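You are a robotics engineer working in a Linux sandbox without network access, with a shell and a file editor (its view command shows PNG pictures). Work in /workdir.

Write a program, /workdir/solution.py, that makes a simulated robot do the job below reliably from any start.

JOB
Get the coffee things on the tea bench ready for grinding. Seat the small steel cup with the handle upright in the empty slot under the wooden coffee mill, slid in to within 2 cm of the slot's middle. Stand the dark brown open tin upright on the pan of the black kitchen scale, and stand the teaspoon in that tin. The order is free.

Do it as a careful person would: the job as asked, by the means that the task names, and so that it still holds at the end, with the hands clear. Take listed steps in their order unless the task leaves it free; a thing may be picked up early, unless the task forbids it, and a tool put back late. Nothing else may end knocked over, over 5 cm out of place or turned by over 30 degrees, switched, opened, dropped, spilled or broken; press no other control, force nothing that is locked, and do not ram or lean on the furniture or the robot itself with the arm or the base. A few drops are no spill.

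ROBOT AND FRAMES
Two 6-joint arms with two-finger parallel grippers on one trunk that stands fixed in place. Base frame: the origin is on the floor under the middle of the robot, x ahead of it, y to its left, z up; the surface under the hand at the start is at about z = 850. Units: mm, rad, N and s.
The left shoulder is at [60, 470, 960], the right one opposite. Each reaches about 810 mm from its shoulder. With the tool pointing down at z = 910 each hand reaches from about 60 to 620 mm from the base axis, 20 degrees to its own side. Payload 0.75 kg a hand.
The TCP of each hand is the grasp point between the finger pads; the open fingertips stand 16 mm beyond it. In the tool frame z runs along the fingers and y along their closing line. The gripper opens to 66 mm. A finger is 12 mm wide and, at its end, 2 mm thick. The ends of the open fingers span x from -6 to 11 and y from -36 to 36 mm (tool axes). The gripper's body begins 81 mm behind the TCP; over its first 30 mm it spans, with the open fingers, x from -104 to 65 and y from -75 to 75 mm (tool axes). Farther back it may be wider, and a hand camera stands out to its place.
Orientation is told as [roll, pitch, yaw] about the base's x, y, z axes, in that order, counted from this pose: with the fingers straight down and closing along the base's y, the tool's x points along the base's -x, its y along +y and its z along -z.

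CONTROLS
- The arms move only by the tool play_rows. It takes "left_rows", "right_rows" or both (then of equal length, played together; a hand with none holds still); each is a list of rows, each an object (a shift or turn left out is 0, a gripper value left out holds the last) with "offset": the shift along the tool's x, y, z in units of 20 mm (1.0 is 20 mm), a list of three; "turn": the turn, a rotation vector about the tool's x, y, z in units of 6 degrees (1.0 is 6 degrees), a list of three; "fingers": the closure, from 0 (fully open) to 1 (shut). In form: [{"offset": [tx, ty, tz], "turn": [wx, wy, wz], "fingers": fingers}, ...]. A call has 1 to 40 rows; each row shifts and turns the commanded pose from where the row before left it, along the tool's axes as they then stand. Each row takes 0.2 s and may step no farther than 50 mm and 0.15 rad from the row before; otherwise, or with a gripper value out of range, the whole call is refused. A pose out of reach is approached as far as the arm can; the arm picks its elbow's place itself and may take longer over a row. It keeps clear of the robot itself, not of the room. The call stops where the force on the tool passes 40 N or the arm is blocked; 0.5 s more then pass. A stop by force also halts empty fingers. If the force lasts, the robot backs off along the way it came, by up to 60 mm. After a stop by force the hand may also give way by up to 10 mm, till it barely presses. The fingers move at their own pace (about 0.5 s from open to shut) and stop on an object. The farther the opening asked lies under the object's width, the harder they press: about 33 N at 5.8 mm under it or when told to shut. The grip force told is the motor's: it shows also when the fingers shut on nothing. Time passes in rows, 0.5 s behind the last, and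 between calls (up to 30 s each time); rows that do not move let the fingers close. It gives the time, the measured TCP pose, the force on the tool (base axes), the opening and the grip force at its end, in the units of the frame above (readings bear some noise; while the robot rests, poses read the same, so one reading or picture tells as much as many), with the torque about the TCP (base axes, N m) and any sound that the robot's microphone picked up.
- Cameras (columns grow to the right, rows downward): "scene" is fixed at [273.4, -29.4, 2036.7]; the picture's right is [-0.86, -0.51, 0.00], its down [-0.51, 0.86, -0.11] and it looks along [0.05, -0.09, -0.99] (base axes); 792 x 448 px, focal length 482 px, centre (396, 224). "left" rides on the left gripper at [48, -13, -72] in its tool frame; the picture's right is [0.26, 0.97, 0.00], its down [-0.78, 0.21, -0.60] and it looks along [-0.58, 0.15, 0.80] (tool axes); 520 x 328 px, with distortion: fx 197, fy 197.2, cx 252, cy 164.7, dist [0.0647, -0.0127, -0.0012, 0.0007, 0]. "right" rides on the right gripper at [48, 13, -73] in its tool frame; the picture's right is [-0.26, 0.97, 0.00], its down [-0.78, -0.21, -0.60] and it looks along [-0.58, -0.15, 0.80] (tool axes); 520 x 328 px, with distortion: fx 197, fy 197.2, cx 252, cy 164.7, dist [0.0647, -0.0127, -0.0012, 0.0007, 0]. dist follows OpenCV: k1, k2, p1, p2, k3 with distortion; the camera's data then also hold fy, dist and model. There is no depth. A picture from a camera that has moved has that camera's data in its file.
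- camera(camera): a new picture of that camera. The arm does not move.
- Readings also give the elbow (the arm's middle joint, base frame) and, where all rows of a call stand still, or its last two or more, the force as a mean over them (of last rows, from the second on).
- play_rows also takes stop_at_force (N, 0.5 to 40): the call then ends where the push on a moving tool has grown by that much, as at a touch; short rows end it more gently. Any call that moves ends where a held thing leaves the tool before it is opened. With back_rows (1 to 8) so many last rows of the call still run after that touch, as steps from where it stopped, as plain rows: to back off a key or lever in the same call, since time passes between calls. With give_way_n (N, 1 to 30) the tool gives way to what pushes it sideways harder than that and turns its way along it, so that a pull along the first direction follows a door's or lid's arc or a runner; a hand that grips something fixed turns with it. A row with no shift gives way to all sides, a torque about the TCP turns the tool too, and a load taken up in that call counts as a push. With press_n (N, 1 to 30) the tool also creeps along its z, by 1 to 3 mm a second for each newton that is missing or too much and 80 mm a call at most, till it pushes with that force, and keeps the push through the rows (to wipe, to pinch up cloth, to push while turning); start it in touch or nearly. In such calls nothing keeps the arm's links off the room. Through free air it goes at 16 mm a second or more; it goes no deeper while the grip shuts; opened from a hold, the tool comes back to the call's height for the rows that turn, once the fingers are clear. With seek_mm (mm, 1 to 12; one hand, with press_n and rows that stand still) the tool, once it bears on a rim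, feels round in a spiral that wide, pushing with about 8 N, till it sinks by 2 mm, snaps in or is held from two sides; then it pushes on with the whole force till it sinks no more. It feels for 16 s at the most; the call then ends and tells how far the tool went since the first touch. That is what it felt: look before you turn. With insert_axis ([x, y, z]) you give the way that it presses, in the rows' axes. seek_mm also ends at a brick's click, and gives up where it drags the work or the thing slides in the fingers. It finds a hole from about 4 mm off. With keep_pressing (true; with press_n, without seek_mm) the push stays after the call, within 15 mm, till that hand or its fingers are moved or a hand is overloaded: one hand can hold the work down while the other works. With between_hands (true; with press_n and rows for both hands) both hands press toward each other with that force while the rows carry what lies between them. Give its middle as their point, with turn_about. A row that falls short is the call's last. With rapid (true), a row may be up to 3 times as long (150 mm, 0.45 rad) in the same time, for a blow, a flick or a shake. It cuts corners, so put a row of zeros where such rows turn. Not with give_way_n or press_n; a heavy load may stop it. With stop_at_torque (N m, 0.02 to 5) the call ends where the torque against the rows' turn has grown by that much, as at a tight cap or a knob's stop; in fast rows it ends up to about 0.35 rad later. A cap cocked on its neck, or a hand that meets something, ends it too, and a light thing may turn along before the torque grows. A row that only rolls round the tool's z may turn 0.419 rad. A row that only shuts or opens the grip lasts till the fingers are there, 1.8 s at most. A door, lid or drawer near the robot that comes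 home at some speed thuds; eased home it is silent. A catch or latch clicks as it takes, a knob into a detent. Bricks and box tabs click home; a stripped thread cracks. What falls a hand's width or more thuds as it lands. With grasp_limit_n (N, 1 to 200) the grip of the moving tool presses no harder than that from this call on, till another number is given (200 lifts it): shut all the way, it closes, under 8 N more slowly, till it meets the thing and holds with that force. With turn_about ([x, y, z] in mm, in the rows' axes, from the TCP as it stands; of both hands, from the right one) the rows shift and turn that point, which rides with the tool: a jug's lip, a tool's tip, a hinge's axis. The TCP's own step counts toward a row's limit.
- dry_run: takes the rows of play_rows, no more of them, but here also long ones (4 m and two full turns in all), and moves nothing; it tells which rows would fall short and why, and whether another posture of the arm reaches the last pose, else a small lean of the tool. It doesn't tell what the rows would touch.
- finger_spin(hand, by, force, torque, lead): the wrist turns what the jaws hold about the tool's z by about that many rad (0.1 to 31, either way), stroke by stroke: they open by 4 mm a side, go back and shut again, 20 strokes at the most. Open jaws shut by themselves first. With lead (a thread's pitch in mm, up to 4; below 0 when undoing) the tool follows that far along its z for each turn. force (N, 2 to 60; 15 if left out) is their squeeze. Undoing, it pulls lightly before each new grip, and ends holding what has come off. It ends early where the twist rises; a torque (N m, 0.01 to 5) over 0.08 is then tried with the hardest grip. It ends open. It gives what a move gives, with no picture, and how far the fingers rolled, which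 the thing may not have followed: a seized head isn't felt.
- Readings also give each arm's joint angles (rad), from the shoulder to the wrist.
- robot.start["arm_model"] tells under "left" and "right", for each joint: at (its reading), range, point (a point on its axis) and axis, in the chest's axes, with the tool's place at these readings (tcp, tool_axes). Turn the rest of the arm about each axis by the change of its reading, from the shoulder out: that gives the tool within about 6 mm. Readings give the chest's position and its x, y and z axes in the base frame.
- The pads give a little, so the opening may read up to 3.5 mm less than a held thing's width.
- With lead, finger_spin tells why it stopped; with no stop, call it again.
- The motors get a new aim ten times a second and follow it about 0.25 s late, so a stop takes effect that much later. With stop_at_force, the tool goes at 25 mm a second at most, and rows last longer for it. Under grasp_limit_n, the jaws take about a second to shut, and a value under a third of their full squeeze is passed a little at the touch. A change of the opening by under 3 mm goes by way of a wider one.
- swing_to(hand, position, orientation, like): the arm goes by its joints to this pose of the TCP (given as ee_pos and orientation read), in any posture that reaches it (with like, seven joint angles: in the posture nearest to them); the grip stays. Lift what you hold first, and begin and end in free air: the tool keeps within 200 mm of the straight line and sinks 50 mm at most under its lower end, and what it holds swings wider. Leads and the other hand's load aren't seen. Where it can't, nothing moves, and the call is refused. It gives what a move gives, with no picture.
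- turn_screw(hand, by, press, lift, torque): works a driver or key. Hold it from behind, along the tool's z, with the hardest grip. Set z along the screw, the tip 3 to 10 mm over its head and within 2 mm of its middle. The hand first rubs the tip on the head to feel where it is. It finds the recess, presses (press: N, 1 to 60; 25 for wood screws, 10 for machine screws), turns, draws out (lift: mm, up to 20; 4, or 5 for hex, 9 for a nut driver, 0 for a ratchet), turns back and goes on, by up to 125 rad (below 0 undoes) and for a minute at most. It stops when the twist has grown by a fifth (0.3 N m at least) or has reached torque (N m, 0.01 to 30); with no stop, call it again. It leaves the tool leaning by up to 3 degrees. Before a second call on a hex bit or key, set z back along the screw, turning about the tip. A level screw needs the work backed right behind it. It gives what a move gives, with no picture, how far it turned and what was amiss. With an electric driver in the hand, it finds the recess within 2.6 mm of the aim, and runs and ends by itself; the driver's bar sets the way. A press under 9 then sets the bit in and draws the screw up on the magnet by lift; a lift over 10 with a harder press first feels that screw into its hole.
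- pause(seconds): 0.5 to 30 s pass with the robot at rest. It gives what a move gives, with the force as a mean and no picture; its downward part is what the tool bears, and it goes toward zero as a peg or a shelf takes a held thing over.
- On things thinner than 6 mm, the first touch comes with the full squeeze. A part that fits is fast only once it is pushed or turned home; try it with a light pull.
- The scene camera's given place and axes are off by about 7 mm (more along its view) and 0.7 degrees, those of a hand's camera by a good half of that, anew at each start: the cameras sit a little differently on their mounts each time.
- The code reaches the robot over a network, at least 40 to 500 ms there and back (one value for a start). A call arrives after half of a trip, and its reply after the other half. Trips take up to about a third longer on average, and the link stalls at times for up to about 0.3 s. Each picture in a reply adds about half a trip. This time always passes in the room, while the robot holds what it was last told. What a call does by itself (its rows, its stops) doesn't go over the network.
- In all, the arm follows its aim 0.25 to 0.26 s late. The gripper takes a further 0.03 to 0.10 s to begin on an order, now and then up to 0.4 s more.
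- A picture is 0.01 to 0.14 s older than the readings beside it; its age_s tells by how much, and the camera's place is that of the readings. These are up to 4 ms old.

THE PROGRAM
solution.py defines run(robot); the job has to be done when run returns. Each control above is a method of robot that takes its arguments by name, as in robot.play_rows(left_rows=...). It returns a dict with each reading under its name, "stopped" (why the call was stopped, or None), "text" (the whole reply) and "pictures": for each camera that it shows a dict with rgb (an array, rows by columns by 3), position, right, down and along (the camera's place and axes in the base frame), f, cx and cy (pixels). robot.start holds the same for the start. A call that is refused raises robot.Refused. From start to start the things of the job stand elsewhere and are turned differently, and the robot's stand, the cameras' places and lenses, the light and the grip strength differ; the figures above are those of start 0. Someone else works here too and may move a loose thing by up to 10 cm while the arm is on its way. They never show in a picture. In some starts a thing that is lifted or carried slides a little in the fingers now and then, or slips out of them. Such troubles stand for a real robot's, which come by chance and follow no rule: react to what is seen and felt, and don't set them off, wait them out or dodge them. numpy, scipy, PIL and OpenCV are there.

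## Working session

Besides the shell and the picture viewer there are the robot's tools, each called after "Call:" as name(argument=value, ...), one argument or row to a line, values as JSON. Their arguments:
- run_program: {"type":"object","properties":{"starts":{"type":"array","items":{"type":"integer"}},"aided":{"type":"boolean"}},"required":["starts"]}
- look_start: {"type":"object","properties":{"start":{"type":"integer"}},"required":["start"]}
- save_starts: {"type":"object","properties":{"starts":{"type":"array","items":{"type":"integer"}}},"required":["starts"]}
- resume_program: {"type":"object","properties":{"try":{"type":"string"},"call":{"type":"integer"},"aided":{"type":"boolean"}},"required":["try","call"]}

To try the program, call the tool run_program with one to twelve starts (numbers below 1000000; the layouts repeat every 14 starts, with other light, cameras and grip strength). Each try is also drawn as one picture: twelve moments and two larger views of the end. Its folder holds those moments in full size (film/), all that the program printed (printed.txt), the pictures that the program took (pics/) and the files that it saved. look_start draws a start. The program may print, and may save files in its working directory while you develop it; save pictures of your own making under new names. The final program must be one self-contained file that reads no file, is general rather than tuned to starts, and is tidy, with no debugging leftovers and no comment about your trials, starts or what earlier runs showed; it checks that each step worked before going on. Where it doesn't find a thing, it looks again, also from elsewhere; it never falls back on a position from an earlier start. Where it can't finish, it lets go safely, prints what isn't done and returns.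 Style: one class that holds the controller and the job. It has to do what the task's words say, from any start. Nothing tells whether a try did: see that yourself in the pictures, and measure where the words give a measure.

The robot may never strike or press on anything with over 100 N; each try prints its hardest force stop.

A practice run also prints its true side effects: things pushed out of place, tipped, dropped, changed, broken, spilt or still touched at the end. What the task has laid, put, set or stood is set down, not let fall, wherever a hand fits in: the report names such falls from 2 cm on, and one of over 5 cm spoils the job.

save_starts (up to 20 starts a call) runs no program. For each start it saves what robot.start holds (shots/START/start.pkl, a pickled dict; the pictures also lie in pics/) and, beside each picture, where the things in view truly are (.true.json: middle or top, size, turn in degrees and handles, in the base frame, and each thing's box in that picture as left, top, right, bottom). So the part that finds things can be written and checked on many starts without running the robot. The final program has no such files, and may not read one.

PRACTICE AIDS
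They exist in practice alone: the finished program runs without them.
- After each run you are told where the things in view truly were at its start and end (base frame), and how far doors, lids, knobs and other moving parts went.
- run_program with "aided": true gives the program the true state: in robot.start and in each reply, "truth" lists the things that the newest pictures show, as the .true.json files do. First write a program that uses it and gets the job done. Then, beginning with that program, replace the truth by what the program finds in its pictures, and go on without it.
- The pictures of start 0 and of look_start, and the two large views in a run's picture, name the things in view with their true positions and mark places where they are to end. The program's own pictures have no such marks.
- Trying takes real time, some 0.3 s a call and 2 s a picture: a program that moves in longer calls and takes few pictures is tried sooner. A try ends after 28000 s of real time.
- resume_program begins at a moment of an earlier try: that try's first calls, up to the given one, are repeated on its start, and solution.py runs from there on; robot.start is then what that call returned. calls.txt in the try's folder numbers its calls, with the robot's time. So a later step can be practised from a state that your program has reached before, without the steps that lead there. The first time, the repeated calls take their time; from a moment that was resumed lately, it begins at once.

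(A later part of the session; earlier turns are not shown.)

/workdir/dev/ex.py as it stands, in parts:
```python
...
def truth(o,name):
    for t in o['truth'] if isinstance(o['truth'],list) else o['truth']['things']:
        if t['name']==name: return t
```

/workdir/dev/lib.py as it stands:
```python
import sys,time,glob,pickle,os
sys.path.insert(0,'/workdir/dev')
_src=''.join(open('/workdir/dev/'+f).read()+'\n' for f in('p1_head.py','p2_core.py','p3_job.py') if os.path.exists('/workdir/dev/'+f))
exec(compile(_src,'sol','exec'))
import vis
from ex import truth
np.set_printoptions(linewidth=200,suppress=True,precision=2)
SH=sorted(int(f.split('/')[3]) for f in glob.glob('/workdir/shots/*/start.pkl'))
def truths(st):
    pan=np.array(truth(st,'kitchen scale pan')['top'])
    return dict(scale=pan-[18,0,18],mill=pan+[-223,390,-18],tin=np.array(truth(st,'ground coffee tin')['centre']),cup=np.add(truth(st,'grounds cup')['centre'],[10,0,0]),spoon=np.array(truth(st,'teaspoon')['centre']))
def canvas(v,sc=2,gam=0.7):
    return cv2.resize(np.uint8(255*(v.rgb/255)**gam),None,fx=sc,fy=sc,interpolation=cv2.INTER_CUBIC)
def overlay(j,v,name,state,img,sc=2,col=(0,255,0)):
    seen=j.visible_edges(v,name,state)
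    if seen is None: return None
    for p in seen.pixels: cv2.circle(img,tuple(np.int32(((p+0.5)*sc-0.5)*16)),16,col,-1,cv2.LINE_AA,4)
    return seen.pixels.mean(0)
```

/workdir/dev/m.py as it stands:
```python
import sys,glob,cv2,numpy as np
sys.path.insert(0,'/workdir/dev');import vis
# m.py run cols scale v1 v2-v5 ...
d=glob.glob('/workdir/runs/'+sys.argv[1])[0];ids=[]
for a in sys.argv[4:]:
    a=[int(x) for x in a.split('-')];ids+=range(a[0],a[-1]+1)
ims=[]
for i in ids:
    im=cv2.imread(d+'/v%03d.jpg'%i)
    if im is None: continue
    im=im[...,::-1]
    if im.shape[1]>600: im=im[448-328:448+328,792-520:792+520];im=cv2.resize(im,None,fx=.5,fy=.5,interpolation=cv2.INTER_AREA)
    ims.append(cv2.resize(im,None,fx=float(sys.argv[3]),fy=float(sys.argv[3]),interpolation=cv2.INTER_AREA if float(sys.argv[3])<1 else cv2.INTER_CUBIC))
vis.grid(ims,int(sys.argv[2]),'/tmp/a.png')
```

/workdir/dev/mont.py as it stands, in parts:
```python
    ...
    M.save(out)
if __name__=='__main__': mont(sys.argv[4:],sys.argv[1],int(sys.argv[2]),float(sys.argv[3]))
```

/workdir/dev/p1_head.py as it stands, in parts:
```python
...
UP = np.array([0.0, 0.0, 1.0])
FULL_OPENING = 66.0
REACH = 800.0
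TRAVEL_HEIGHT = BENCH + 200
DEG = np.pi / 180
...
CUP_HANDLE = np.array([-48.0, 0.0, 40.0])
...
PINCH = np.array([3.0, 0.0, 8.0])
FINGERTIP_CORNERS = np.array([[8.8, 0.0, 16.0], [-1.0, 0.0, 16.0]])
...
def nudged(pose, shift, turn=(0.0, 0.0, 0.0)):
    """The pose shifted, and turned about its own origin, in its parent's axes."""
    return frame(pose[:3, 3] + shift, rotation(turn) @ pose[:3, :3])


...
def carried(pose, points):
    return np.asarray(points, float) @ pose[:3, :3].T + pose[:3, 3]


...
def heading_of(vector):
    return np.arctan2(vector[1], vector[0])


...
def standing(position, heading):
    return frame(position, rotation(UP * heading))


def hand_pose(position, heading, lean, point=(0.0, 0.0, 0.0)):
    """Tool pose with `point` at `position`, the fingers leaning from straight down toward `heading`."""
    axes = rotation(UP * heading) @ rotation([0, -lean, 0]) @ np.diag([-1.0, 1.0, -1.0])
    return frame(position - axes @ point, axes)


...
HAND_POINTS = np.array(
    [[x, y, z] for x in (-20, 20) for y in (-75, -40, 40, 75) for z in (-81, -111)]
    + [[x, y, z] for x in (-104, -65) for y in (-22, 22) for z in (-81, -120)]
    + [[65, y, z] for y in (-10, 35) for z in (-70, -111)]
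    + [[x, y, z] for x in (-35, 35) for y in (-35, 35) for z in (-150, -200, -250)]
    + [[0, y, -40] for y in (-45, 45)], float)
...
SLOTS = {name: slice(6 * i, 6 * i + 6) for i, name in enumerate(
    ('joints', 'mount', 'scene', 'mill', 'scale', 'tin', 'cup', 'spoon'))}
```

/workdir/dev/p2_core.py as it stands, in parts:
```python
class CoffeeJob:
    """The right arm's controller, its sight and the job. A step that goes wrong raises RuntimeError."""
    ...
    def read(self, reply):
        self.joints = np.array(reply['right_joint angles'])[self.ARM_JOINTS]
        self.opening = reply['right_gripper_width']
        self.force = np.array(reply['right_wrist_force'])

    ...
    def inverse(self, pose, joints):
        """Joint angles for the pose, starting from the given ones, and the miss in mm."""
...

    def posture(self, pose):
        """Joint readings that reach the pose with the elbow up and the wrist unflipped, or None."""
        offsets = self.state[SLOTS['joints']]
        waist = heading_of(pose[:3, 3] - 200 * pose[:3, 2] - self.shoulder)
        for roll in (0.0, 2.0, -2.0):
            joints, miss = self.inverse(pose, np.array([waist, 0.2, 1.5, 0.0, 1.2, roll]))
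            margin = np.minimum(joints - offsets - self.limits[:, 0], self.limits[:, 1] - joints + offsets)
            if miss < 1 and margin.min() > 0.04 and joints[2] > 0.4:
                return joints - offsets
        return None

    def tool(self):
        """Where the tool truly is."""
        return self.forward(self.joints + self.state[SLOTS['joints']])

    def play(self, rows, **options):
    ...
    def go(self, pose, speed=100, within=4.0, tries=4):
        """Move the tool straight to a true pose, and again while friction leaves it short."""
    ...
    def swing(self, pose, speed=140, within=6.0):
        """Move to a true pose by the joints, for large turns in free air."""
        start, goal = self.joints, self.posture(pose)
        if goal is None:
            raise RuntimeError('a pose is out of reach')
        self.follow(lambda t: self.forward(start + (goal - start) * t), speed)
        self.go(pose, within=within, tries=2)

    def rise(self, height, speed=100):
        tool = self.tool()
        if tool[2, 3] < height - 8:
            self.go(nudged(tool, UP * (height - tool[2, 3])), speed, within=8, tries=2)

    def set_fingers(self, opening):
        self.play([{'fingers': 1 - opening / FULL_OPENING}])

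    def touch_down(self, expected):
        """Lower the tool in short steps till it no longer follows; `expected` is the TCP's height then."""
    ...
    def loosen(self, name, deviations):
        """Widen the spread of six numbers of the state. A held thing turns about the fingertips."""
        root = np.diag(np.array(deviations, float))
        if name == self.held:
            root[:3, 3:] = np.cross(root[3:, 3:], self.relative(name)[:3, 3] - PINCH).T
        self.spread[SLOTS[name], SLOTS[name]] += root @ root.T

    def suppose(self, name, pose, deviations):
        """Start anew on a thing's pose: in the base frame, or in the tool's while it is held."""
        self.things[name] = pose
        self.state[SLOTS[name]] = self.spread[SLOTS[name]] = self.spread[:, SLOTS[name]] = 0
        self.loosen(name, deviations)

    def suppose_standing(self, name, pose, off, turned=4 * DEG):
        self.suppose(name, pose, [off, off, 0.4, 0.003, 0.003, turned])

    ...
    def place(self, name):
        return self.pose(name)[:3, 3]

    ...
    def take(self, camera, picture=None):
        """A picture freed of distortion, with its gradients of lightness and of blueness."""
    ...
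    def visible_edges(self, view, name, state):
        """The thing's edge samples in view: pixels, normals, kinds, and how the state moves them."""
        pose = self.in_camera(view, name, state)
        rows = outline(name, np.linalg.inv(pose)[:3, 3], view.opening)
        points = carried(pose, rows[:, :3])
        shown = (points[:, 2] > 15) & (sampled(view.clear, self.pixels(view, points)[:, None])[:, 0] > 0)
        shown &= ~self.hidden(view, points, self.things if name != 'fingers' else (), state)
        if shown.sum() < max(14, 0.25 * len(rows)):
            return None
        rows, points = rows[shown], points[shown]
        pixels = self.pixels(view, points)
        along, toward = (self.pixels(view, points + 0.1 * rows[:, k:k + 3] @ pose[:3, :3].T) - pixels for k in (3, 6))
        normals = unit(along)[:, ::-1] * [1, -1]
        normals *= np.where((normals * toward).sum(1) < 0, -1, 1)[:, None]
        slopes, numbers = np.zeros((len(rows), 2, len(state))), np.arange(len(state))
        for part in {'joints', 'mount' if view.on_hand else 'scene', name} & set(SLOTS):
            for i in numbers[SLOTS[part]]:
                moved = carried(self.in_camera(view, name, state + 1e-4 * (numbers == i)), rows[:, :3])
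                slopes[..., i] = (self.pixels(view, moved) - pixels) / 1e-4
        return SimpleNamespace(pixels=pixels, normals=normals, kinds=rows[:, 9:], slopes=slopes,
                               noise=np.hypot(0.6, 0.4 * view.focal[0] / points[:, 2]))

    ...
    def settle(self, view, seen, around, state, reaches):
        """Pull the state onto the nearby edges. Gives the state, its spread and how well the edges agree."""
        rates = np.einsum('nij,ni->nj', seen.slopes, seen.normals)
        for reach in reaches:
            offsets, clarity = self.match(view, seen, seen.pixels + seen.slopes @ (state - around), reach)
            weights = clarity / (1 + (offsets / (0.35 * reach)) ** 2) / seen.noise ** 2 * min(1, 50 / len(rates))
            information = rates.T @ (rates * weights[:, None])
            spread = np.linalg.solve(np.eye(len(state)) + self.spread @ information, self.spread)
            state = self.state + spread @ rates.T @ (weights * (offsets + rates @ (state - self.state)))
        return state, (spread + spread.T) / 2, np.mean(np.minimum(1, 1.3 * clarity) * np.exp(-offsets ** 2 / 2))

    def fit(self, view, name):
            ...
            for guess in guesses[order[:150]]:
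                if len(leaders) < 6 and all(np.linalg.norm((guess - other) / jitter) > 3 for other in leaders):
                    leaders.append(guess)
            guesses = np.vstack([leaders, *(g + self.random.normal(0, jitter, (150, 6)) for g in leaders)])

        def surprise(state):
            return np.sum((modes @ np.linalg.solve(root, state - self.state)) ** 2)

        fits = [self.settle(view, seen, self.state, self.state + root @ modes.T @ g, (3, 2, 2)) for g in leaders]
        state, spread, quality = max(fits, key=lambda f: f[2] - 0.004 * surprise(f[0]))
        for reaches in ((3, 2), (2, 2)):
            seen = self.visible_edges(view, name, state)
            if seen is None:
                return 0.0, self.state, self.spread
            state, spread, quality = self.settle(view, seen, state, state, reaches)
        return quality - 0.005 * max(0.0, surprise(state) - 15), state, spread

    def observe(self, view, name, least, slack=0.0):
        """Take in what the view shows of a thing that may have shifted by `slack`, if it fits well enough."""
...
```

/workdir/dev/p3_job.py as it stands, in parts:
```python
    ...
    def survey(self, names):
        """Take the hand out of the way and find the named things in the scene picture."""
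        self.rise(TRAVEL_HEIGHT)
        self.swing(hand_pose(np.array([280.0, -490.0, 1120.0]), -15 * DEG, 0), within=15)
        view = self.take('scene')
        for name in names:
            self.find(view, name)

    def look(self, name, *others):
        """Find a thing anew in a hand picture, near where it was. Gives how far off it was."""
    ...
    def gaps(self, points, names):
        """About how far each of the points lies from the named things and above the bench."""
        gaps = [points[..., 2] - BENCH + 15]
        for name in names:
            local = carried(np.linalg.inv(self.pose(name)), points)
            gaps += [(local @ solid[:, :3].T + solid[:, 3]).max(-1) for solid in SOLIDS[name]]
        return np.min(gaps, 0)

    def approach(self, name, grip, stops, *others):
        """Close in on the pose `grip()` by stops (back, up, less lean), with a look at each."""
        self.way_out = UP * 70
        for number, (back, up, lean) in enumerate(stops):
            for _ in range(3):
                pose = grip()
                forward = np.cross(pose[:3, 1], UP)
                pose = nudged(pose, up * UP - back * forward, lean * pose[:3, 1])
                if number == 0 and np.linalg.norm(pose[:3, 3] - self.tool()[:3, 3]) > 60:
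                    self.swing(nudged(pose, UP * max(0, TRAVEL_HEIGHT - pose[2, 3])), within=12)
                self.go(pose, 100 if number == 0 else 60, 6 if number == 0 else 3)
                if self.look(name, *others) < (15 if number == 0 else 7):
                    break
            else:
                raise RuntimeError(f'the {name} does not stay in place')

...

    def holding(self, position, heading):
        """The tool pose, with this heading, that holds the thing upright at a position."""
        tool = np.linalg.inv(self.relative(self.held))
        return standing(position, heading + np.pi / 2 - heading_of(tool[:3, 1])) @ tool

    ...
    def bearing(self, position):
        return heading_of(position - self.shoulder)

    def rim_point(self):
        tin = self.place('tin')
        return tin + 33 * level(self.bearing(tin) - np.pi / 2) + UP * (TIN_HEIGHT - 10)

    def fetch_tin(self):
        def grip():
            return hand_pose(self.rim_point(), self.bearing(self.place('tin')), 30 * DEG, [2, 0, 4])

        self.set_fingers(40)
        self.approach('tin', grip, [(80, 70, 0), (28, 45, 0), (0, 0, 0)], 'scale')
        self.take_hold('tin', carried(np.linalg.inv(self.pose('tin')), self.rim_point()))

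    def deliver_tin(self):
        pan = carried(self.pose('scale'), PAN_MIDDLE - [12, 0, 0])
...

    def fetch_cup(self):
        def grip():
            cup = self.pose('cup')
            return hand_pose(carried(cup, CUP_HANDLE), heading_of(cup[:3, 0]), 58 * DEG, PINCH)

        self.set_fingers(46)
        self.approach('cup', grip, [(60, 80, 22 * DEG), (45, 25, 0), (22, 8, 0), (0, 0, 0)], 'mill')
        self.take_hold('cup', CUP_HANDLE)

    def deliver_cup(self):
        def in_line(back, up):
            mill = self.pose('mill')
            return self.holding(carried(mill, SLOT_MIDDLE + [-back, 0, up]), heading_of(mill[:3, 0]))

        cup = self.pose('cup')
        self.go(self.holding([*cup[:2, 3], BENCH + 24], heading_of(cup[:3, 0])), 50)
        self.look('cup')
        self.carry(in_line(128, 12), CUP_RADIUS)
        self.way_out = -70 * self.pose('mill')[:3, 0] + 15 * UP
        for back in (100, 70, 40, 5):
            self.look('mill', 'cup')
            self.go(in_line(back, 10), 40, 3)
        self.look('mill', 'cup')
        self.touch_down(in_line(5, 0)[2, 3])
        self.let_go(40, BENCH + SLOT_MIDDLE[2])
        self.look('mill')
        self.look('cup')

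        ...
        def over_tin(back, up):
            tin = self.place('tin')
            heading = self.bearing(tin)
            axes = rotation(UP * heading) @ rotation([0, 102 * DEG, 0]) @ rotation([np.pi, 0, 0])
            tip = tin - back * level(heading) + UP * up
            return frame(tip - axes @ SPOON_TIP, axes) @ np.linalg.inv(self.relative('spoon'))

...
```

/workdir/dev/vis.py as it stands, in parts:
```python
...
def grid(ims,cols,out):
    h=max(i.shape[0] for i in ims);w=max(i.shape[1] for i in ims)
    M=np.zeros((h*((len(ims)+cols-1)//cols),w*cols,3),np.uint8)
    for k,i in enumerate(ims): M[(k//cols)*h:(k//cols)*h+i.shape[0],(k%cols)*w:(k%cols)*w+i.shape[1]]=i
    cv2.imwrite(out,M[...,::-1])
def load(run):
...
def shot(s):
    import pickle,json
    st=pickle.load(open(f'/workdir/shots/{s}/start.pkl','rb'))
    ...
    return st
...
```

View /tmp/a.png

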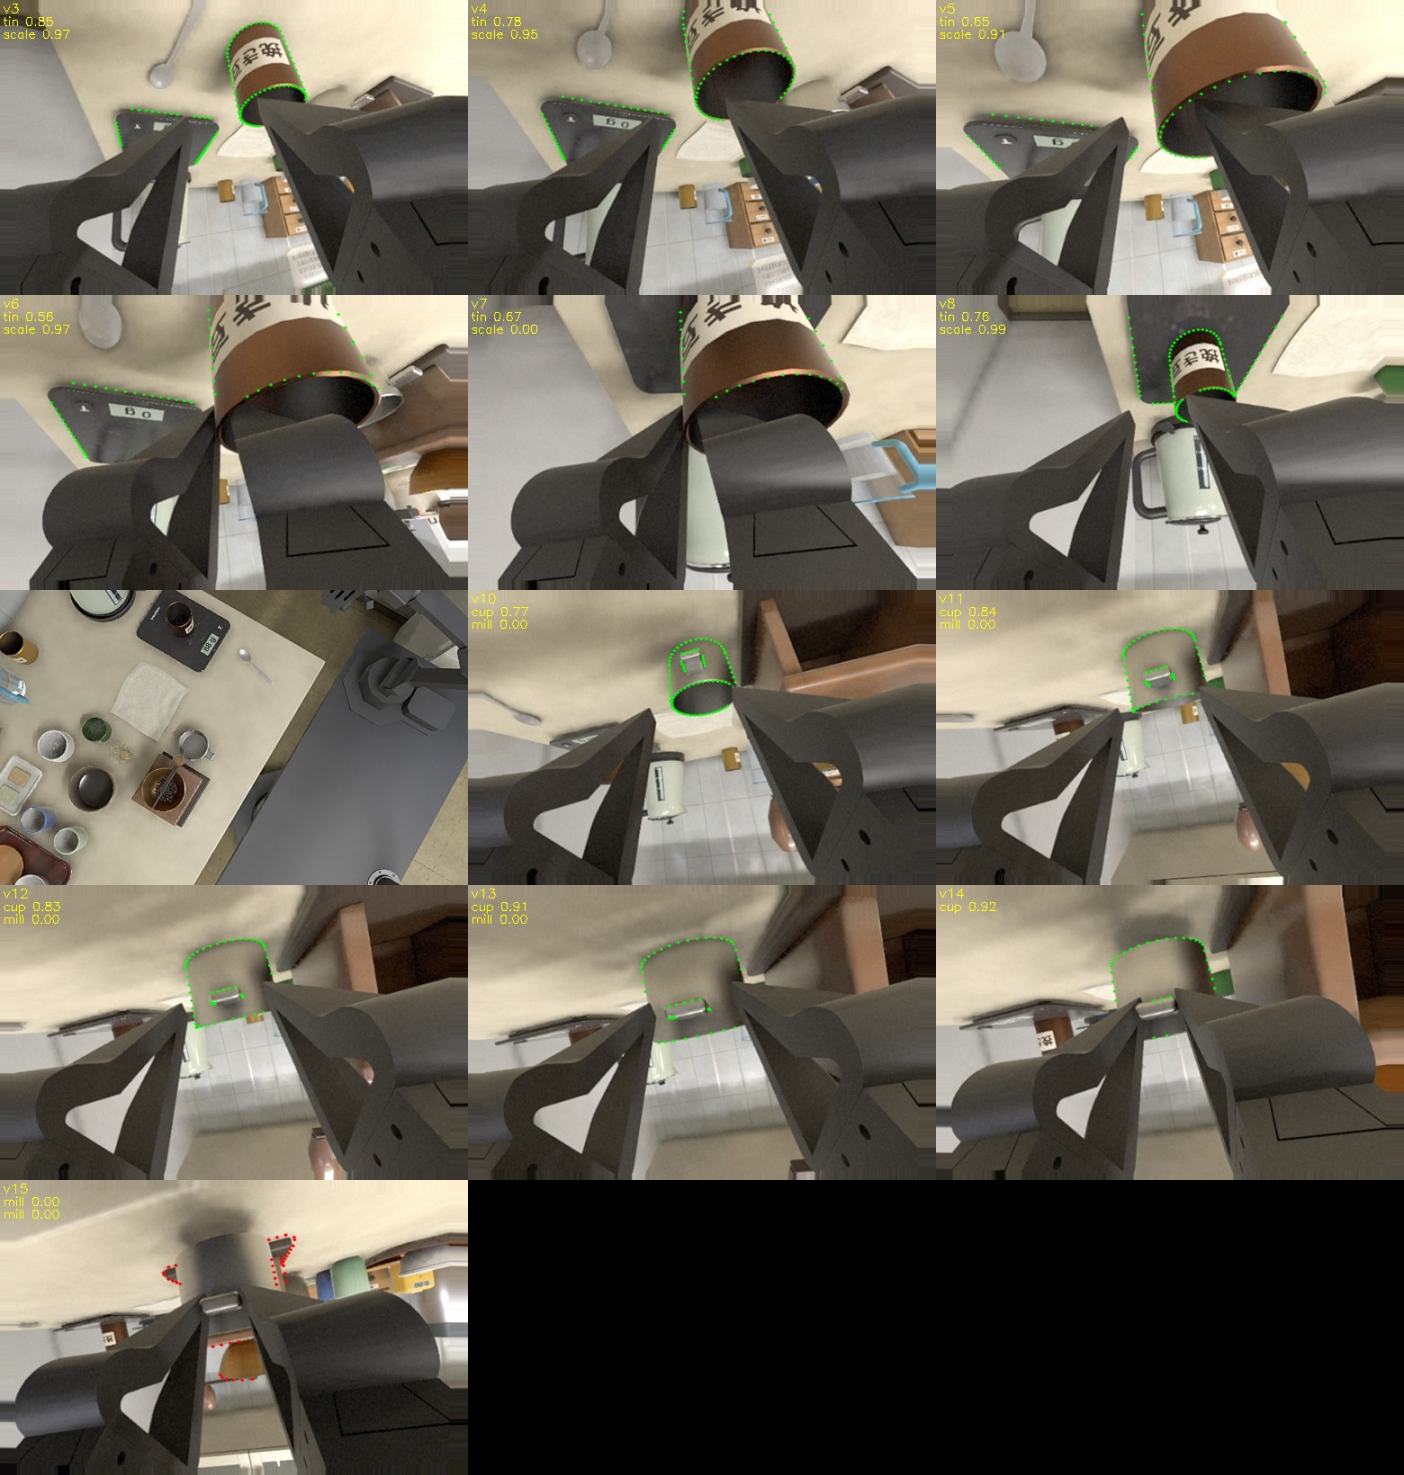

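```bash
cd /workdir/dev; cat > rp.py <<'E'
from lib import *
def replay(run):
    R=pickle.load(open(glob.glob('/workdir/runs/%s/recs.pkl'%run)[0],'rb'))
    return CoffeeJob(SimpleNamespace(start=R['start'])),{r['nv']:r for r in R['recs']}
def restore(j,r,f):
    j.joints=r['joints'];j.opening=r['opening'];j.things=dict(f['things']);j.held=f['held'];j.state=f['state'].copy();j.spread=f['spread'].copy()
    v=j.take(r['camera'],r['pic']);j.state=f['state'].copy();j.spread=f['spread'].copy();return v
def refit(j,v,f,slack=None):
    keep=j.fit;box=[]
    j.fit=lambda *a:(box.append(keep(*a)),box[-1])[1]
    j.observe(v,f['name'],9,f['slack'] if slack is None else slack);j.fit=keep;return box[0]
if __name__=='__main__':
    ims=[];sc=float(sys.argv[2])
    for a in sys.argv[3:]:
        run,nv,k,*box=a.split(':');j,R=replay(run);r=R[int(nv)];f=r['fits'][int(k)];v=restore(j,r,f)
        q,state,_=refit(j,v,f);img=canvas(v,sc);c=overlay(j,v,f['name'],state,img,sc);print(a,f['name'],'old %.2f new %.2f'%(f['q'],q))
        w,h=(np.array(eval(box[0])) if box else np.array([220,170]))*sc/2;c=np.array([260,100]) if c is None else c
        x,y=int(max(0,c[0]*sc-w)),int(max(0,c[1]*sc-h));ims.append(img[y:y+int(2*h),x:x+int(2*w)])
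    vis.grid(ims,int(sys.argv[1]),'/tmp/a.png')
E
python3 rp.py 2 3 007_start0:5:0:250,190 007_start0:6:0:250,190
```

```text
007_start0:5:0:250,190 tin old 0.65 new 0.64
007_start0:6:0:250,190 tin old 0.56 new 0.54
```

View /tmp/a.png

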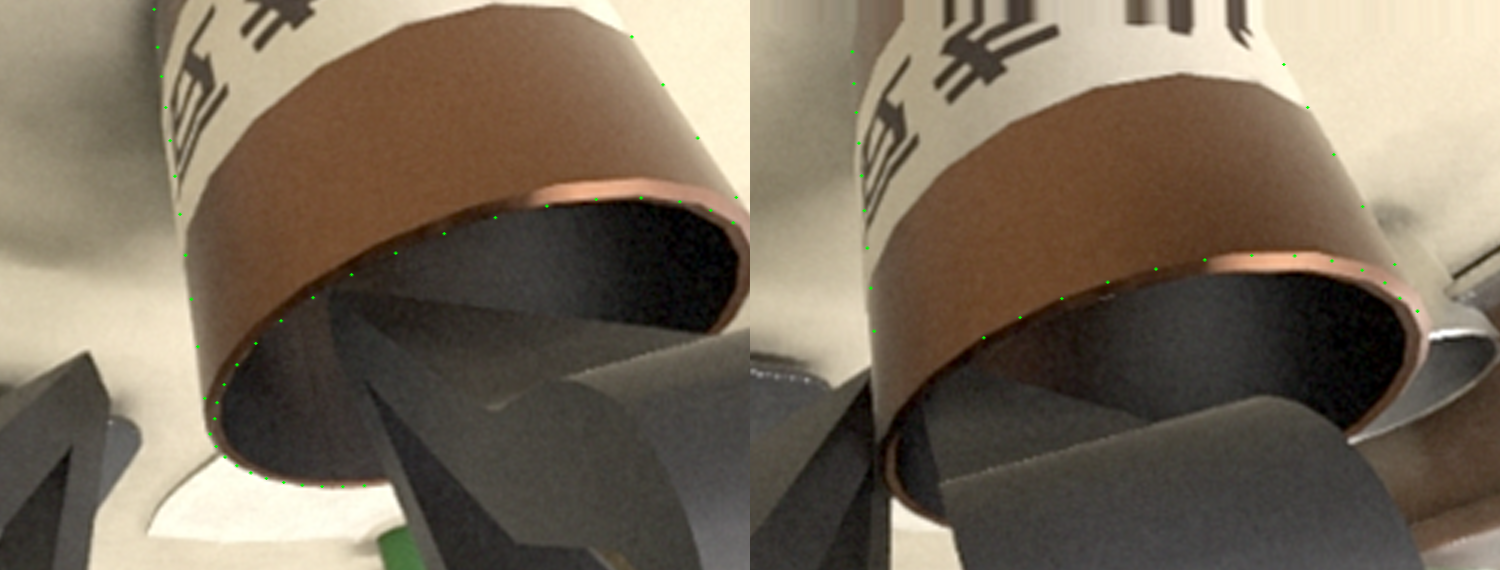

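```bash
cd /workdir/dev; cat > t8.py <<'E'
from lib import *
for s in range(14):
    st=vis.shot(s);T=truths(st);j=CoffeeJob(SimpleNamespace(start=st))
    for n in T: j.suppose_standing(n,standing([*T[n][:2],850.],0),1)
    g=[]
    for back,up,lean in((60,80,36),(45,25,58),(22,8,58),(0,0,58)):
        p=hand_pose(j.place('cup')+CUP_HANDLE+[-back,0,up],0,lean*DEG,PINCH);g.append(j.gaps(carried(p,HAND_POINTS),['mill']).min())
    print(s,'mill',T['mill'][:2],'cup',(T['cup']-T['mill'])[:2],'tin',(T['tin']-T['mill'])[:2],'spoon',(T['spoon']-T['mill'])[:2],truth(st,'teaspoon').get('turn_deg',''),np.round(g))
print(truth(st,'teaspoon'))
E
python3 t8.py
```

```text
0 mill [410.  70.] cup [   6. -128.] tin [ -41. -315.] spoon [ -22. -404.]  [55. 59. 39. 25.]
1 mill [460.  70.] cup [ -31. -151.] tin [ -84. -318.] spoon [-108. -459.]  [79. 69. 52. 44.]
2 mill [410.  70.] cup [  40. -277.] tin [  25. -428.] spoon [ -74. -454.]  [114.  69.  52.  44.]
3 mill [410.  70.] cup [ -58. -129.] tin [ -36. -351.] spoon [ -42. -469.]  [86. 69. 52. 44.]
4 mill [410.  70.] cup [ -88. -262.] tin [  26. -291.] spoon [ -26. -436.]  [150.  69.  52.  44.]
5 mill [460.  70.] cup [ -93. -157.] tin [   9. -452.] spoon [-106. -281.]  [102.  69.  52.  44.]
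6 mill [460.  70.] cup [  46. -212.] tin [  26. -351.] spoon [-111. -368.]  [75. 69. 52. 44.]
7 mill [460.  70.] cup [ -32. -133.] tin [  17. -338.] spoon [ -84. -306.]  [79. 69. 52. 44.]
8 mill [460.  70.] cup [  56. -151.] tin [ -10. -302.] spoon [ -43. -424.]  [41. 36. 14. 12.]
9 mill [460.  70.] cup [-129. -114.] tin [  33. -370.] spoon [-125. -439.]  [102.  69.  52.  44.]
10 mill [410.  70.] cup [ -81. -135.] tin [  21. -353.] spoon [ -13. -267.]  [102.  69.  52.  44.]
11 mill [460.  70.] cup [  58. -156.] tin [  60. -255.] spoon [-130. -321.]  [46. 34. 17. 17.]
12 mill [460.  20.] cup [  -2. -145.] tin [   7. -289.] spoon [-105. -303.]  [67. 69. 47. 36.]
13 mill [460.  70.] cup [ -72. -159.] tin [  31. -312.] spoon [  15. -484.]  [102.  69.  52.  44.]
{'name': 'teaspoon', 'centre': [475.0, -414.0, 852.0], 'size': [129.0, 24.0, 7.0], 'yaw': -17.0, 'tilt': 3, 'foot_top_z': [846.0, 858.0], 'box': [387, 90, 433, 125]}
```

```bash
cd /workdir/dev; python3 - <<'E'
s=open('p2_core.py').read()
s=s.replace("max(14, 0.25 * len(rows))","14")
s=s.replace("""            weights = clarity / (1 + (offsets / (0.35 * reach)) ** 2) / seen.noise ** 2 * min(1, 50 / len(rates))
""","""            weights = clarity / (seen.noise ** 2 + 0.5 * offsets ** 2) * min(1, 50 / len(rates))
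""")
s=s.replace("""        return state, (spread + spread.T) / 2, np.mean(np.minimum(1, 1.3 * clarity) * np.exp(-offsets ** 2 / 2))""",
"""        agreement = np.minimum(1, 1.3 * clarity) * np.exp(-0.5 * offsets ** 2 / (0.6 + seen.noise ** 2))
        return state, (spread + spread.T) / 2, agreement.mean()""")
s=s.replace("for reaches in ((3, 2), (2, 2)):","for reaches in ((3, 2.5), (2.5, 2.5)):")
s=s.replace("self.state + root @ modes.T @ g, (3, 2, 2))","self.state + root @ modes.T @ g, (3, 2.5, 2.5))")
a=s.index("    def posture(self, pose):");b=s.index("    def tool(self):")
s=s[:a]+'''    def posture(self, *poses):
        """Joint readings, elbow up, for the first pose, if the arm can go on from there through the others."""
        offsets = self.state[SLOTS['joints']]
        waist = heading_of(poses[0][:3, 3] - 200 * poses[0][:3, 2] - self.shoulder)
        for roll in (0.0, 2.0, -2.0):
            joints, readings = np.array([waist, 0.2, 1.5, 0.0, 1.2, roll]), []
            for pose in poses:
                joints, miss = self.inverse(pose, joints)
                margin = np.minimum(joints - offsets - self.limits[:, 0], self.limits[:, 1] - joints + offsets)
                if miss > 1 or margin.min() < 0.06 or joints[2] < 0.4:
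                    break
                readings.append(joints - offsets)
            else:
                return readings[0]
        return None

'''+s[b:]
open('p2_core.py','w').write(s)

s=open('p3_job.py').read()
a=s.index("    def approach(");b=s.index("    def holding(")
s=s[:a]+'''    def travel(self, pose):
        """Go to a pose by way of the height at which nothing is in the way."""
        self.rise(TRAVEL_HEIGHT)
        lift = next((up for up in np.linspace(max(0, TRAVEL_HEIGHT - pose[2, 3]), 0, 6)
                     if self.posture(nudged(pose, UP * up), pose) is not None), None)
        if lift is None:
            raise RuntimeError('a pose is out of reach')
        self.swing(nudged(pose, UP * lift), within=12)
        self.go(pose, within=6)

    def approach(self, name, grips, stops, *others):
        """Close in on the first free one of the poses `grips()`, by stops (back, up, less lean) with a look at each."""
        def way(choice):
            pose = grips()[choice]
            return [nudged(pose, up * UP - back * np.cross(pose[:3, 1], UP), lean * pose[:3, 1])
                    for back, up, lean in stops]

        def free(poses):
            points = np.array([carried(pose, HAND_POINTS) for pose in poses])
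            return self.gaps(points, self.things).min() > 6 and self.posture(*poses) is not None

        choice = next((c for c in range(len(grips())) if free(way(c))), None)
        if choice is None:
            raise RuntimeError(f'the hand cannot get at the {name}')
        self.way_out = UP * 70
        self.travel(way(choice)[0])
        for number in range(len(stops)):
            for _ in range(3):
                self.go(way(choice)[number], 60, 3 if number else 8)
                if self.look(name, *others) < (7 if number else 25):
                    break
            else:
                raise RuntimeError(f'the {name} does not stay in place')
        return grips()[choice]

    def take_hold(self, name, pinched):
        """Shut the fingers on a point of the thing. They draw it into their middle and square it."""
        tool, pose = self.tool(), self.pose(name)
        point = carried(pose, pinched)
        if name != 'tin':
            askew = np.arcsin(pose[:3, 0] @ tool[:3, 1]) * np.sign(pose[:3, 1] @ tool[:3, 1])
            pose = standing(pose[:3, 3], heading_of(pose[:3, 0]) - askew)
            pose = nudged(pose, point - carried(pose, pinched))
        relative = np.linalg.inv(tool) @ pose
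        self.set_fingers(0)
        self.play([{}, {}])
        self.held = name
        self.suppose(name, nudged(relative, [0, -carried(relative, pinched)[1], 0]), np.zeros(6))
        self.loosen(name, [2, 0.7, 2, 2 * DEG, 2 * DEG, 3 * DEG])

'''+s[b:]
s=s.replace('''        def grip():
            return hand_pose(self.rim_point(), self.bearing(self.place('tin')), 30 * DEG, [2, 0, 4])
''','''        def grips():
            return [hand_pose(self.rim_point(), self.bearing(self.place('tin')), 30 * DEG, [2, 0, 4])]
''').replace("self.approach('tin', grip,","self.approach('tin', grips,")
s=s.replace('''        def grip():
            cup = self.pose('cup')
            return hand_pose(carried(cup, CUP_HANDLE), heading_of(cup[:3, 0]), 58 * DEG, PINCH)

        self.set_fingers(46)
        self.approach('cup', grip, [(60, 80, 22 * DEG), (45, 25, 0), (22, 8, 0), (0, 0, 0)], 'mill')
''','''        def grips():
            cup = self.pose('cup')
            return [hand_pose(carried(cup, CUP_HANDLE), heading_of(cup[:3, 0]) + turn * DEG, 58 * DEG, PINCH)
                    for turn in (0, 7, -7, 14, -14)]

        self.set_fingers(46)
        self.approach('cup', grips, [(60, 80, 22 * DEG), (45, 25, 0), (22, 8, 0), (0, 0, 0)])
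''')
s=s.replace('''    def fetch_cup(self):
''','''    def measure_slot(self):
        """Look at the mill from where the hand will stand with the cup, which then hides most of it."""
        self.set_fingers(FULL_OPENING)
        for back, up in ((170, 110), (150, 70)):
            mill = self.pose('mill')
            pose = hand_pose(carried(mill, [-back, 0, up]), heading_of(mill[:3, 0]), 58 * DEG)
            (self.travel if up > 100 else self.go)(pose)
            self.look('mill')

    def fetch_cup(self):
''').replace("        self.set_fingers(46)\n","        self.measure_slot()\n        self.set_fingers(46)\n")
s=s.replace('''        def grip():
            spoon = self.pose('spoon')
            return hand_pose(carried(spoon, pinched), heading_of(-spoon[:3, 0]), -12 * DEG, FINGERTIP_CORNERS[1])

        self.set_fingers(34)
        self.approach('spoon', grip, [(80, 130, 0), (50, 70, 0), (15, 35, 0), (0, 12, 0)])
        self.touch_down(grip()[2, 3])
''','''        def grips():
            spoon = self.pose('spoon')
            return [hand_pose(carried(spoon, pinched), heading_of(-spoon[:3, 0]) + turn * DEG, lean * DEG,
                              FINGERTIP_CORNERS[1]) for turn in (0, 8, -8, 16, -16) for lean in (-12, -22)]

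        self.set_fingers(34)
        grip = self.approach('spoon', grips, [(80, 110, 0), (50, 60, 0), (15, 35, 0), (0, 12, 0)])
        self.touch_down(grip[2, 3])
''')
s=s.replace('''        self.rise(TRAVEL_HEIGHT)
        self.swing(hand_pose(np.array([280.0, -490.0, 1120.0]), -15 * DEG, 0), within=15)
''','''        self.travel(hand_pose(np.array([280.0, -490.0, 1120.0]), -15 * DEG, 0))
''')
s=s.replace("""        self.rise(TRAVEL_HEIGHT)
        self.swing(over_tin(150, 70))
""","""        self.travel(over_tin(150, 70))
""")
s=s.replace("for back in (100, 70, 40, 5):","for back in (90, 62, 35, 5):")
open('p3_job.py','w').write(s)
s=open('p1_head.py').read()
s=s.replace("BENCH + 200","BENCH + 240")
open('p1_head.py','w').write(s)
E
python3 rp.py 3 2 007_start0:5:0:250,190 007_start0:6:0:250,190 007_start0:15:0:250,190
```

```text
007_start0:5:0:250,190 tin old 0.65 new 0.69
007_start0:6:0:250,190 tin old 0.56 new 0.70
007_start0:15:0:250,190 mill old 0.00 new 0.89
```

Call:
run_program(
  starts=[0],
  aided=true,
)

```text
start 0: the program ran to its end; ended at 275 s after 164 calls; force stops 3, the hardest at 56 N; side effects: none; picture: runs/008_start0/film.png
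truly, at the start (base frame, mm): grounds cup middle [406.0, -58.0, 878.0], turned -90.0 degrees; ground coffee tin middle [369.0, -245.0, 892.0], turned 56.0 degrees; kitchen scale pan top [633.0, -320.0, 868.0], turned -90.0 degrees; teaspoon middle [388.0, -334.0, 852.0], turned -16.0 degrees; coffee mill crank middle [410.0, 8.0, 1036.0], turned to -0.0 degrees (shut 0.0, open 360.0); kitchen scale tare button middle [529.0, -375.0, 869.0], slid to -0.0 (shut 0.0, open 2.0); guest cup middle [575.0, 470.0, 882.0], turned -90.0 degrees; tea cup middle [560.0, 310.0, 889.0], turned -90.0 degrees; guest cup middle [575.0, 610.0, 882.0], turned -90.0 degrees; kitchen scale middle [615.0, -320.0, 859.0], turned -90.0 degrees
truly, at the end (base frame, mm): ground coffee tin middle [626.0, -324.0, 910.0], turned 20.0 degrees; kitchen scale pan top [633.0, -320.0, 868.0], turned -90.0 degrees; teaspoon middle [388.0, -352.0, 852.0], turned -15.0 degrees; kitchen scale tare button middle [529.0, -375.0, 869.0], slid to -0.0 (shut 0.0, open 2.0); guest cup middle [575.0, 470.0, 882.0], turned -90.0 degrees; tea cup middle [560.0, 310.0, 889.0], turned -90.0 degrees; green tea button middle [-100.0, -638.0, 1075.0], slid to -0.0 (shut 0.0, open 3.0); guest cup middle [575.0, 610.0, 882.0], turned -90.0 degrees
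truly, parts that move: coffee mill crank turns from 0 (shut) to 360 (open) degrees: -0 at the start, -0 to -0 on the way, 0 at the end; kitchen scale tare button slides from 0 (shut) to 2 (open) mm: -0 at the start, -0 to -0 on the way, -0 at the end; green tea button slides from 0 (shut) to 3 (open) mm: -0 at the start, -0 to -0 on the way, -0 at the end; kettle switch turns from 0 (shut) to 14 (open) degrees: 0 at the start, 0 to 0 on the way, 0 at the end; kettle lid turns from 0 (shut) to 82 (open) degrees: -0 at the start, -0 to -0 on the way, -0 at the end; tea chest top drawer slides from 0 (shut) to 416 (open) mm: 0 at the start, 0 to 0 on the way, 0 at the end
Trouble with the spoon: a move was stopped (stopped in row 1 (right hand): the force on the tool passed its limit at 52 N (the readings are from after the stop); the commanded pose is now the measured one).
Trouble with the spoon: a move was stopped (stopped in row 1 (right hand): the force on the tool passed its limit at 45 N (the readings are from after the stop); the commanded pose is now the measured one).
Trouble with the spoon: a move was stopped (stopped in row 1 (right hand): the force on the tool passed its limit at 56 N (the readings are from after the stop); the commanded pose is now the measured one).
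```

```bash
cd /workdir/runs/008_start0; sed -n '/== fetch_cup/,$p' dev.txt | grep -v PIC | cut -c1-130 | head -90; python3 /workdir/dev/m.py 008_start0 4 0.7 10-11 17-29
```

```text
37 == fetch_cup
38 fingers 66.0 -> 66.1 grip 0.0
40 go [243 74 1090] calls 0 err [-1.0 0.8 -6.3] [-1.0 0.5 -0.0] F [-0 -3 2] w 66.1 t 72
41 go [243 74 960] calls 1 err [-1.7 2.7 1.5] [0.3 -0.0 -0.1] F [-1 5 6] w 66.1 t 75
42   see mill  q 0.94 OK slack 2.5 moved 1.7 at [413 73 850] hd 0 tilt 0.1 dq [-0.8 -0.7 0.8 1.4 -0.5 -2.4]
43 go [263 72 920] calls 1 err [-1.8 1.4 1.6] [0.0 0.0 -0.2] F [-2 7 5] w 66.1 t 76
44   see mill  q 0.94 OK slack 2.5 moved 0.7 at [413 72 850] hd -0 tilt 0.1 dq [-0.8 -0.5 0.7 1.2 -0.4 -2.2]
45 fingers 46 -> 46.1 grip 0.0
46 go [262 73 1090] calls 1 err [-0.3 -0.9 -6.5] [-0.5 0.2 0.1] F [-0 -24 -9] w 46.1 t 81
47 go [308 -55 1090] calls 0 err [2.0 5.3 -6.6] [-0.8 -0.1 -0.0] F [6 21 6] w 46.1 t 83
49 go [308 -55 977] calls 2 err [0.7 -0.9 3.7] [0.5 -0.5 0.1] F [-0 -0 4] w 46.1 t 86
49 go [308 -55 977] calls 0 err [0.7 -0.9 3.7] [0.5 -0.5 0.1] F [-0 -0 4] w 46.1 t 86
50   see cup  q 0.83 OK slack 2.5 moved 5.9 at [419 -58 850] hd -1 tilt 0.1 dq [-1.1 -0.2 0.7 1.1 -0.5 -2.3]
52 go [321 -57 922] calls 2 err [0.0 -0.3 0.1] [0.1 -0.4 0.2] F [1 3 5] w 46.1 t 90
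53   see cup  q 0.84 OK slack 2.5 moved 2.8 at [419 -58 850] hd -0 tilt 0.1 dq [-1.2 -0.5 0.5 1.3 -0.4 -2.0]
54 go [344 -58 905] calls 1 err [-2.7 -0.4 -0.3] [-0.2 0.0 -0.1] F [-0 4 5] w 46.1 t 92
55   see cup  q 0.83 OK slack 2.5 moved 0.5 at [418 -59 850] hd 1 tilt 0.1 dq [-1.2 -0.6 0.6 1.3 -0.5 -2.3]
58 go [365 -59 897] calls 3 err [1.0 1.1 -0.3] [0.2 0.1 -0.1] F [-2 -14 0] w 46.1 t 95
59   see cup  q 0.92 OK slack 2.5 moved 0.4 at [419 -59 850] hd -1 tilt 0.1 dq [-1.2 -0.4 0.5 1.2 -0.3 -2.1]
60 fingers 0 -> 19.1 grip 32.7
61 == deliver_cup
63 go [366 -57 920] calls 2 err [0.1 -0.7 0.3] [-0.3 0.1 -0.3] F [2 2 -8] w 19.1 t 101
64   see cup held q 0.94 OK slack 2.5 moved 1.2 at [420 -58 876] hd -1 tilt 0.8 dq [-1.2 -0.4 0.5 1.2 -0.3 -2.1]
64 == carry
65 go [229 -65 922] calls 1 err [0.6 2.1 4.7] [0.7 -1.0 0.2] F [1 15 -6] w 19.1 t 105
67 go [229 73 921] calls 2 err [-1.0 0.1 0.3] [-0.2 0.2 -0.0] F [1 -24 1] w 19.1 t 109
68   see mill  q 0.89 OK slack 2.5 moved 3.2 at [414 72 850] hd 0 tilt 0.1 dq [-1.0 -0.4 0.5 1.2 -0.3 -2.2]
68   see cup held q 0.92 OK slack 2 moved 0.5 at [278 74 875] hd -0 tilt 0.7 dq [-1.0 -0.4 0.5 1.2 -0.3 -2.2]
69 go [269 72 920] calls 1 err [-0.5 0.6 0.1] [0.3 0.2 -0.5] F [-2 -13 2] w 19.1 t 112
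70   see mill  q 0.86 OK slack 2.5 moved 0.6 at [414 72 850] hd -0 tilt 0.2 dq [-0.9 -0.3 0.5 1.0 -0.3 -2.1]
70   see cup held q 0.97 OK slack 2 moved 0.8 at [319 72 873] hd -1 tilt 0.2 dq [-0.9 -0.3 0.5 1.0 -0.3 -2.1]
71 go [297 72 919] calls 1 err [-1.7 -1.9 -0.5] [-0.1 0.1 0.1] F [-3 -23 2] w 19.1 t 114
72   see mill  q 0.95 OK slack 2.5 moved 0.3 at [414 71 850] hd 0 tilt 0.2 dq [-0.9 -0.3 0.5 0.9 -0.3 -2.0]
72   see cup held q 0.93 OK slack 2 moved 0.1 at [346 70 872] hd -0 tilt 0.1 dq [-0.9 -0.3 0.5 0.9 -0.3 -2.0]
73 go [325 72 919] calls 1 err [-1.8 0.4 -0.7] [-0.0 0.1 -0.1] F [-5 -23 1] w 19.1 t 116
74   see mill  q 0.94 OK slack 2.5 moved 0.5 at [414 71 850] hd -0 tilt 0.2 dq [-0.9 -0.3 0.6 1.1 -0.3 -2.1]
74   see cup held q 0.88 OK slack 2 moved 2.4 at [372 72 870] hd 0 tilt 2.4 dq [-0.9 -0.3 0.6 1.1 -0.3 -2.1]
75 go [354 71 919] calls 1 err [0.4 -1.1 -0.8] [-0.3 0.3 0.2] F [-6 -23 1] w 19.1 t 118
76   see mill  q 0.89 OK slack 2.5 moved 0.7 at [414 70 850] hd -1 tilt 0.1 dq [-0.9 -0.4 0.6 1.3 -0.3 -2.0]
76   see cup held q 0.98 OK slack 2 moved 0.5 at [404 70 871] hd -0 tilt 1.2 dq [-0.9 -0.4 0.6 1.3 -0.3 -2.0]
80 touch_down 2.0 calls 4 F [-1 7 5]
80 == let_go
81 fingers 40 -> 40.0 grip 0.0
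83 go [285 72 925] calls 2 err [-0.1 -1.8 -2.6] [-0.4 0.0 -0.2] F [1 2 -7] w 40.0 t 128
84   see mill  q 0.97 OK slack 2.5 moved 1.0 at [414 71 850] hd -1 tilt 0.1 dq [-0.9 -0.4 0.6 1.1 -0.2 -1.9]
85   see cup  q 0.69 OK slack 2.5 moved 15.6 at [413 76 862] hd 2 tilt 0.1 dq [-0.1 -0.7 1.1 1.4 0.1 -1.6]
85 == survey []
87 go [279 71 1090] calls 2 err [-1.6 -1.7 9.7] [0.7 -0.0 0.2] F [-2 -31 -10] w 40.0 t 132
89 go [280 -490 1120] calls 0 err [2.7 -0.5 -5.6] [0.9 0.3 -0.1] F [10 -1 6] w 40.0 t 142
90 go [280 -490 1120] calls 1 err [-2.0 -0.5 -5.0] [0.6 1.2 0.0] F [0 -2 -10] w 40.0 t 143
91 == fetch_spoon
92 fingers 34 -> 33.9 grip 0.0
93 go [424 -347 1090] calls 0 err [-2.7 -3.4 4.6] [-0.6 -0.4 -0.7] F [-12 -6 -7] w 33.9 t 152
95 go [424 -347 976] calls 2 err [0.6 0.1 -0.2] [0.3 -0.0 0.1] F [2 2 6] w 33.9 t 155
95 go [424 -347 976] calls 0 err [0.6 0.1 -0.2] [0.3 -0.0 0.1] F [2 2 6] w 33.9 t 155
96   see spoon  q 0.78 OK slack 2.5 moved 8.5 at [381 -338 850] hd -15 tilt 0.0 dq [-0.3 -0.2 1.1 1.0 0.6 -2.6]
99 go [392 -341 926] calls 3 err [-0.2 1.4 -0.0] [0.0 -0.1 0.1] F [13 7 2] w 33.9 t 159
100   see spoon  q 0.78 OK slack 2.5 moved 1.4 at [380 -337 850] hd -15 tilt 0.1 dq [-0.4 -0.1 0.7 1.4 1.2 -2.7]
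101 go [357 -331 901] calls 1 err [0.8 -0.1 1.7] [0.0 0.1 -0.1] F [12 6 0] w 33.9 t 162
102   see spoon  q 0.83 OK slack 2.5 moved 3.8 at [382 -335 850] hd -15 tilt 0.1 dq [-0.4 -0.5 0.4 1.4 1.2 -2.5]
104 go [345 -325 878] calls 2 err [-0.4 1.2 -1.0] [0.1 -0.3 0.4] F [1 3 7] w 33.9 t 165
105   see spoon  q 0.95 OK slack 2.5 moved 1.4 at [384 -335 850] hd -15 tilt 0.1 dq [-0.4 -0.5 0.5 1.3 1.1 -2.5]
110 touch_down 0.9 calls 5 F [-4 4 30]
111 STOP stopped in row 1 (right hand): the force on the tool passed its limit at 52 N (the readings are from after the stop); the
113 go [346 -328 938] calls 2 err [-0.7 -1.6 -1.1] [-0.4 0.6 -0.1] F [1 -1 -8] w 28.4 t 175
113 == survey ['spoon']
114 go [345 -330 1090] calls 1 err [-0.7 1.2 1.2] [0.3 -0.6 0.2] F [0 -2 -9] w 28.4 t 177
115 go [280 -490 1120] calls 0 err [0.5 0.2 3.8] [0.9 -0.7 0.7] F [10 1 5] w 28.4 t 184
115 go [280 -490 1120] calls 0 err [0.5 0.2 3.8] [0.9 -0.7 0.7] F [10 1 5] w 28.4 t 184
116   find spoon True [383 -340 850] hd -15
116 == fetch_spoon
117 fingers 34 -> 33.6 grip 0.0
118 go [423 -351 1090] calls 0 err [-2.7 -3.1 0.7] [-0.5 0.2 -0.5] F [-11 -5 -6] w 33.6 t 197
120 go [423 -351 976] calls 2 err [-0.2 1.7 -0.3] [-0.1 -0.3 0.3] F [3 3 6] w 33.6 t 200
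120 go [423 -351 976] calls 0 err [-0.2 1.7 -0.3] [-0.1 -0.3 0.3] F [3 3 6] w 33.6 t 200
121   see spoon  q 0.83 OK slack 2.5 moved 5.3 at [381 -340 850] hd -15 tilt 0.0 dq [-0.5 0.4 0.3 2.0 1.1 -2.3]
123 go [393 -343 926] calls 2 err [-0.8 0.0 0.2] [0.0 -0.1 0.2] F [14 6 0] w 33.6 t 204
124   see spoon  q 0.79 OK slack 2.5 moved 0.9 at [381 -340 850] hd -15 tilt 0.1 dq [-0.7 0.5 -0.1 2.4 1.6 -2.5]
125 go [358 -334 901] calls 1 err [-0.4 0.2 1.3] [-0.1 -0.1 0.4] F [12 6 -1] w 33.6 t 206
126   see spoon  q 0.85 OK slack 2.5 moved 4.6 at [384 -339 850] hd -15 tilt 0.1 dq [-0.6 0.1 -0.4 2.2 1.5 -2.2]
128 go [347 -329 878] calls 2 err [0.4 2.0 0.3] [0.2 -0.3 0.0] F [1 3 7] w 33.6 t 209
129   see spoon  q 0.95 OK slack 2.5 moved 1.6 at [386 -339 850] hd -15 tilt 0.1 dq [-0.5 -0.0 -0.3 2.0 1.4 -2.1]
134 touch_down 1.3 calls 5 F [-4 2 29]
135 STOP stopped in row 1 (right hand): the force on the tool passed its limit at 45 N (the readings are from after the stop); the
136 go [348 -331 937] calls 1 err [-2.4 -0.7 -9.4] [-0.6 1.4 0.3] F [-1 1 -10] w 28.7 t 218
136 == survey ['spoon']
137 go [345 -332 1090] calls 1 err [-2.1 -1.0 0.8] [-0.1 -0.4 -0.2] F [0 -1 -9] w 28.7 t 221
138 go [280 -490 1120] calls 0 err [3.8 -0.1 3.4] [1.1 -1.0 0.7] F [10 0 7] w 28.7 t 228
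138 go [280 -490 1120] calls 0 err [3.8 -0.1 3.4] [1.1 -1.0 0.7] F [10 0 7] w 28.7 t 228
139   find spoon True [382 -348 850] hd -10
```

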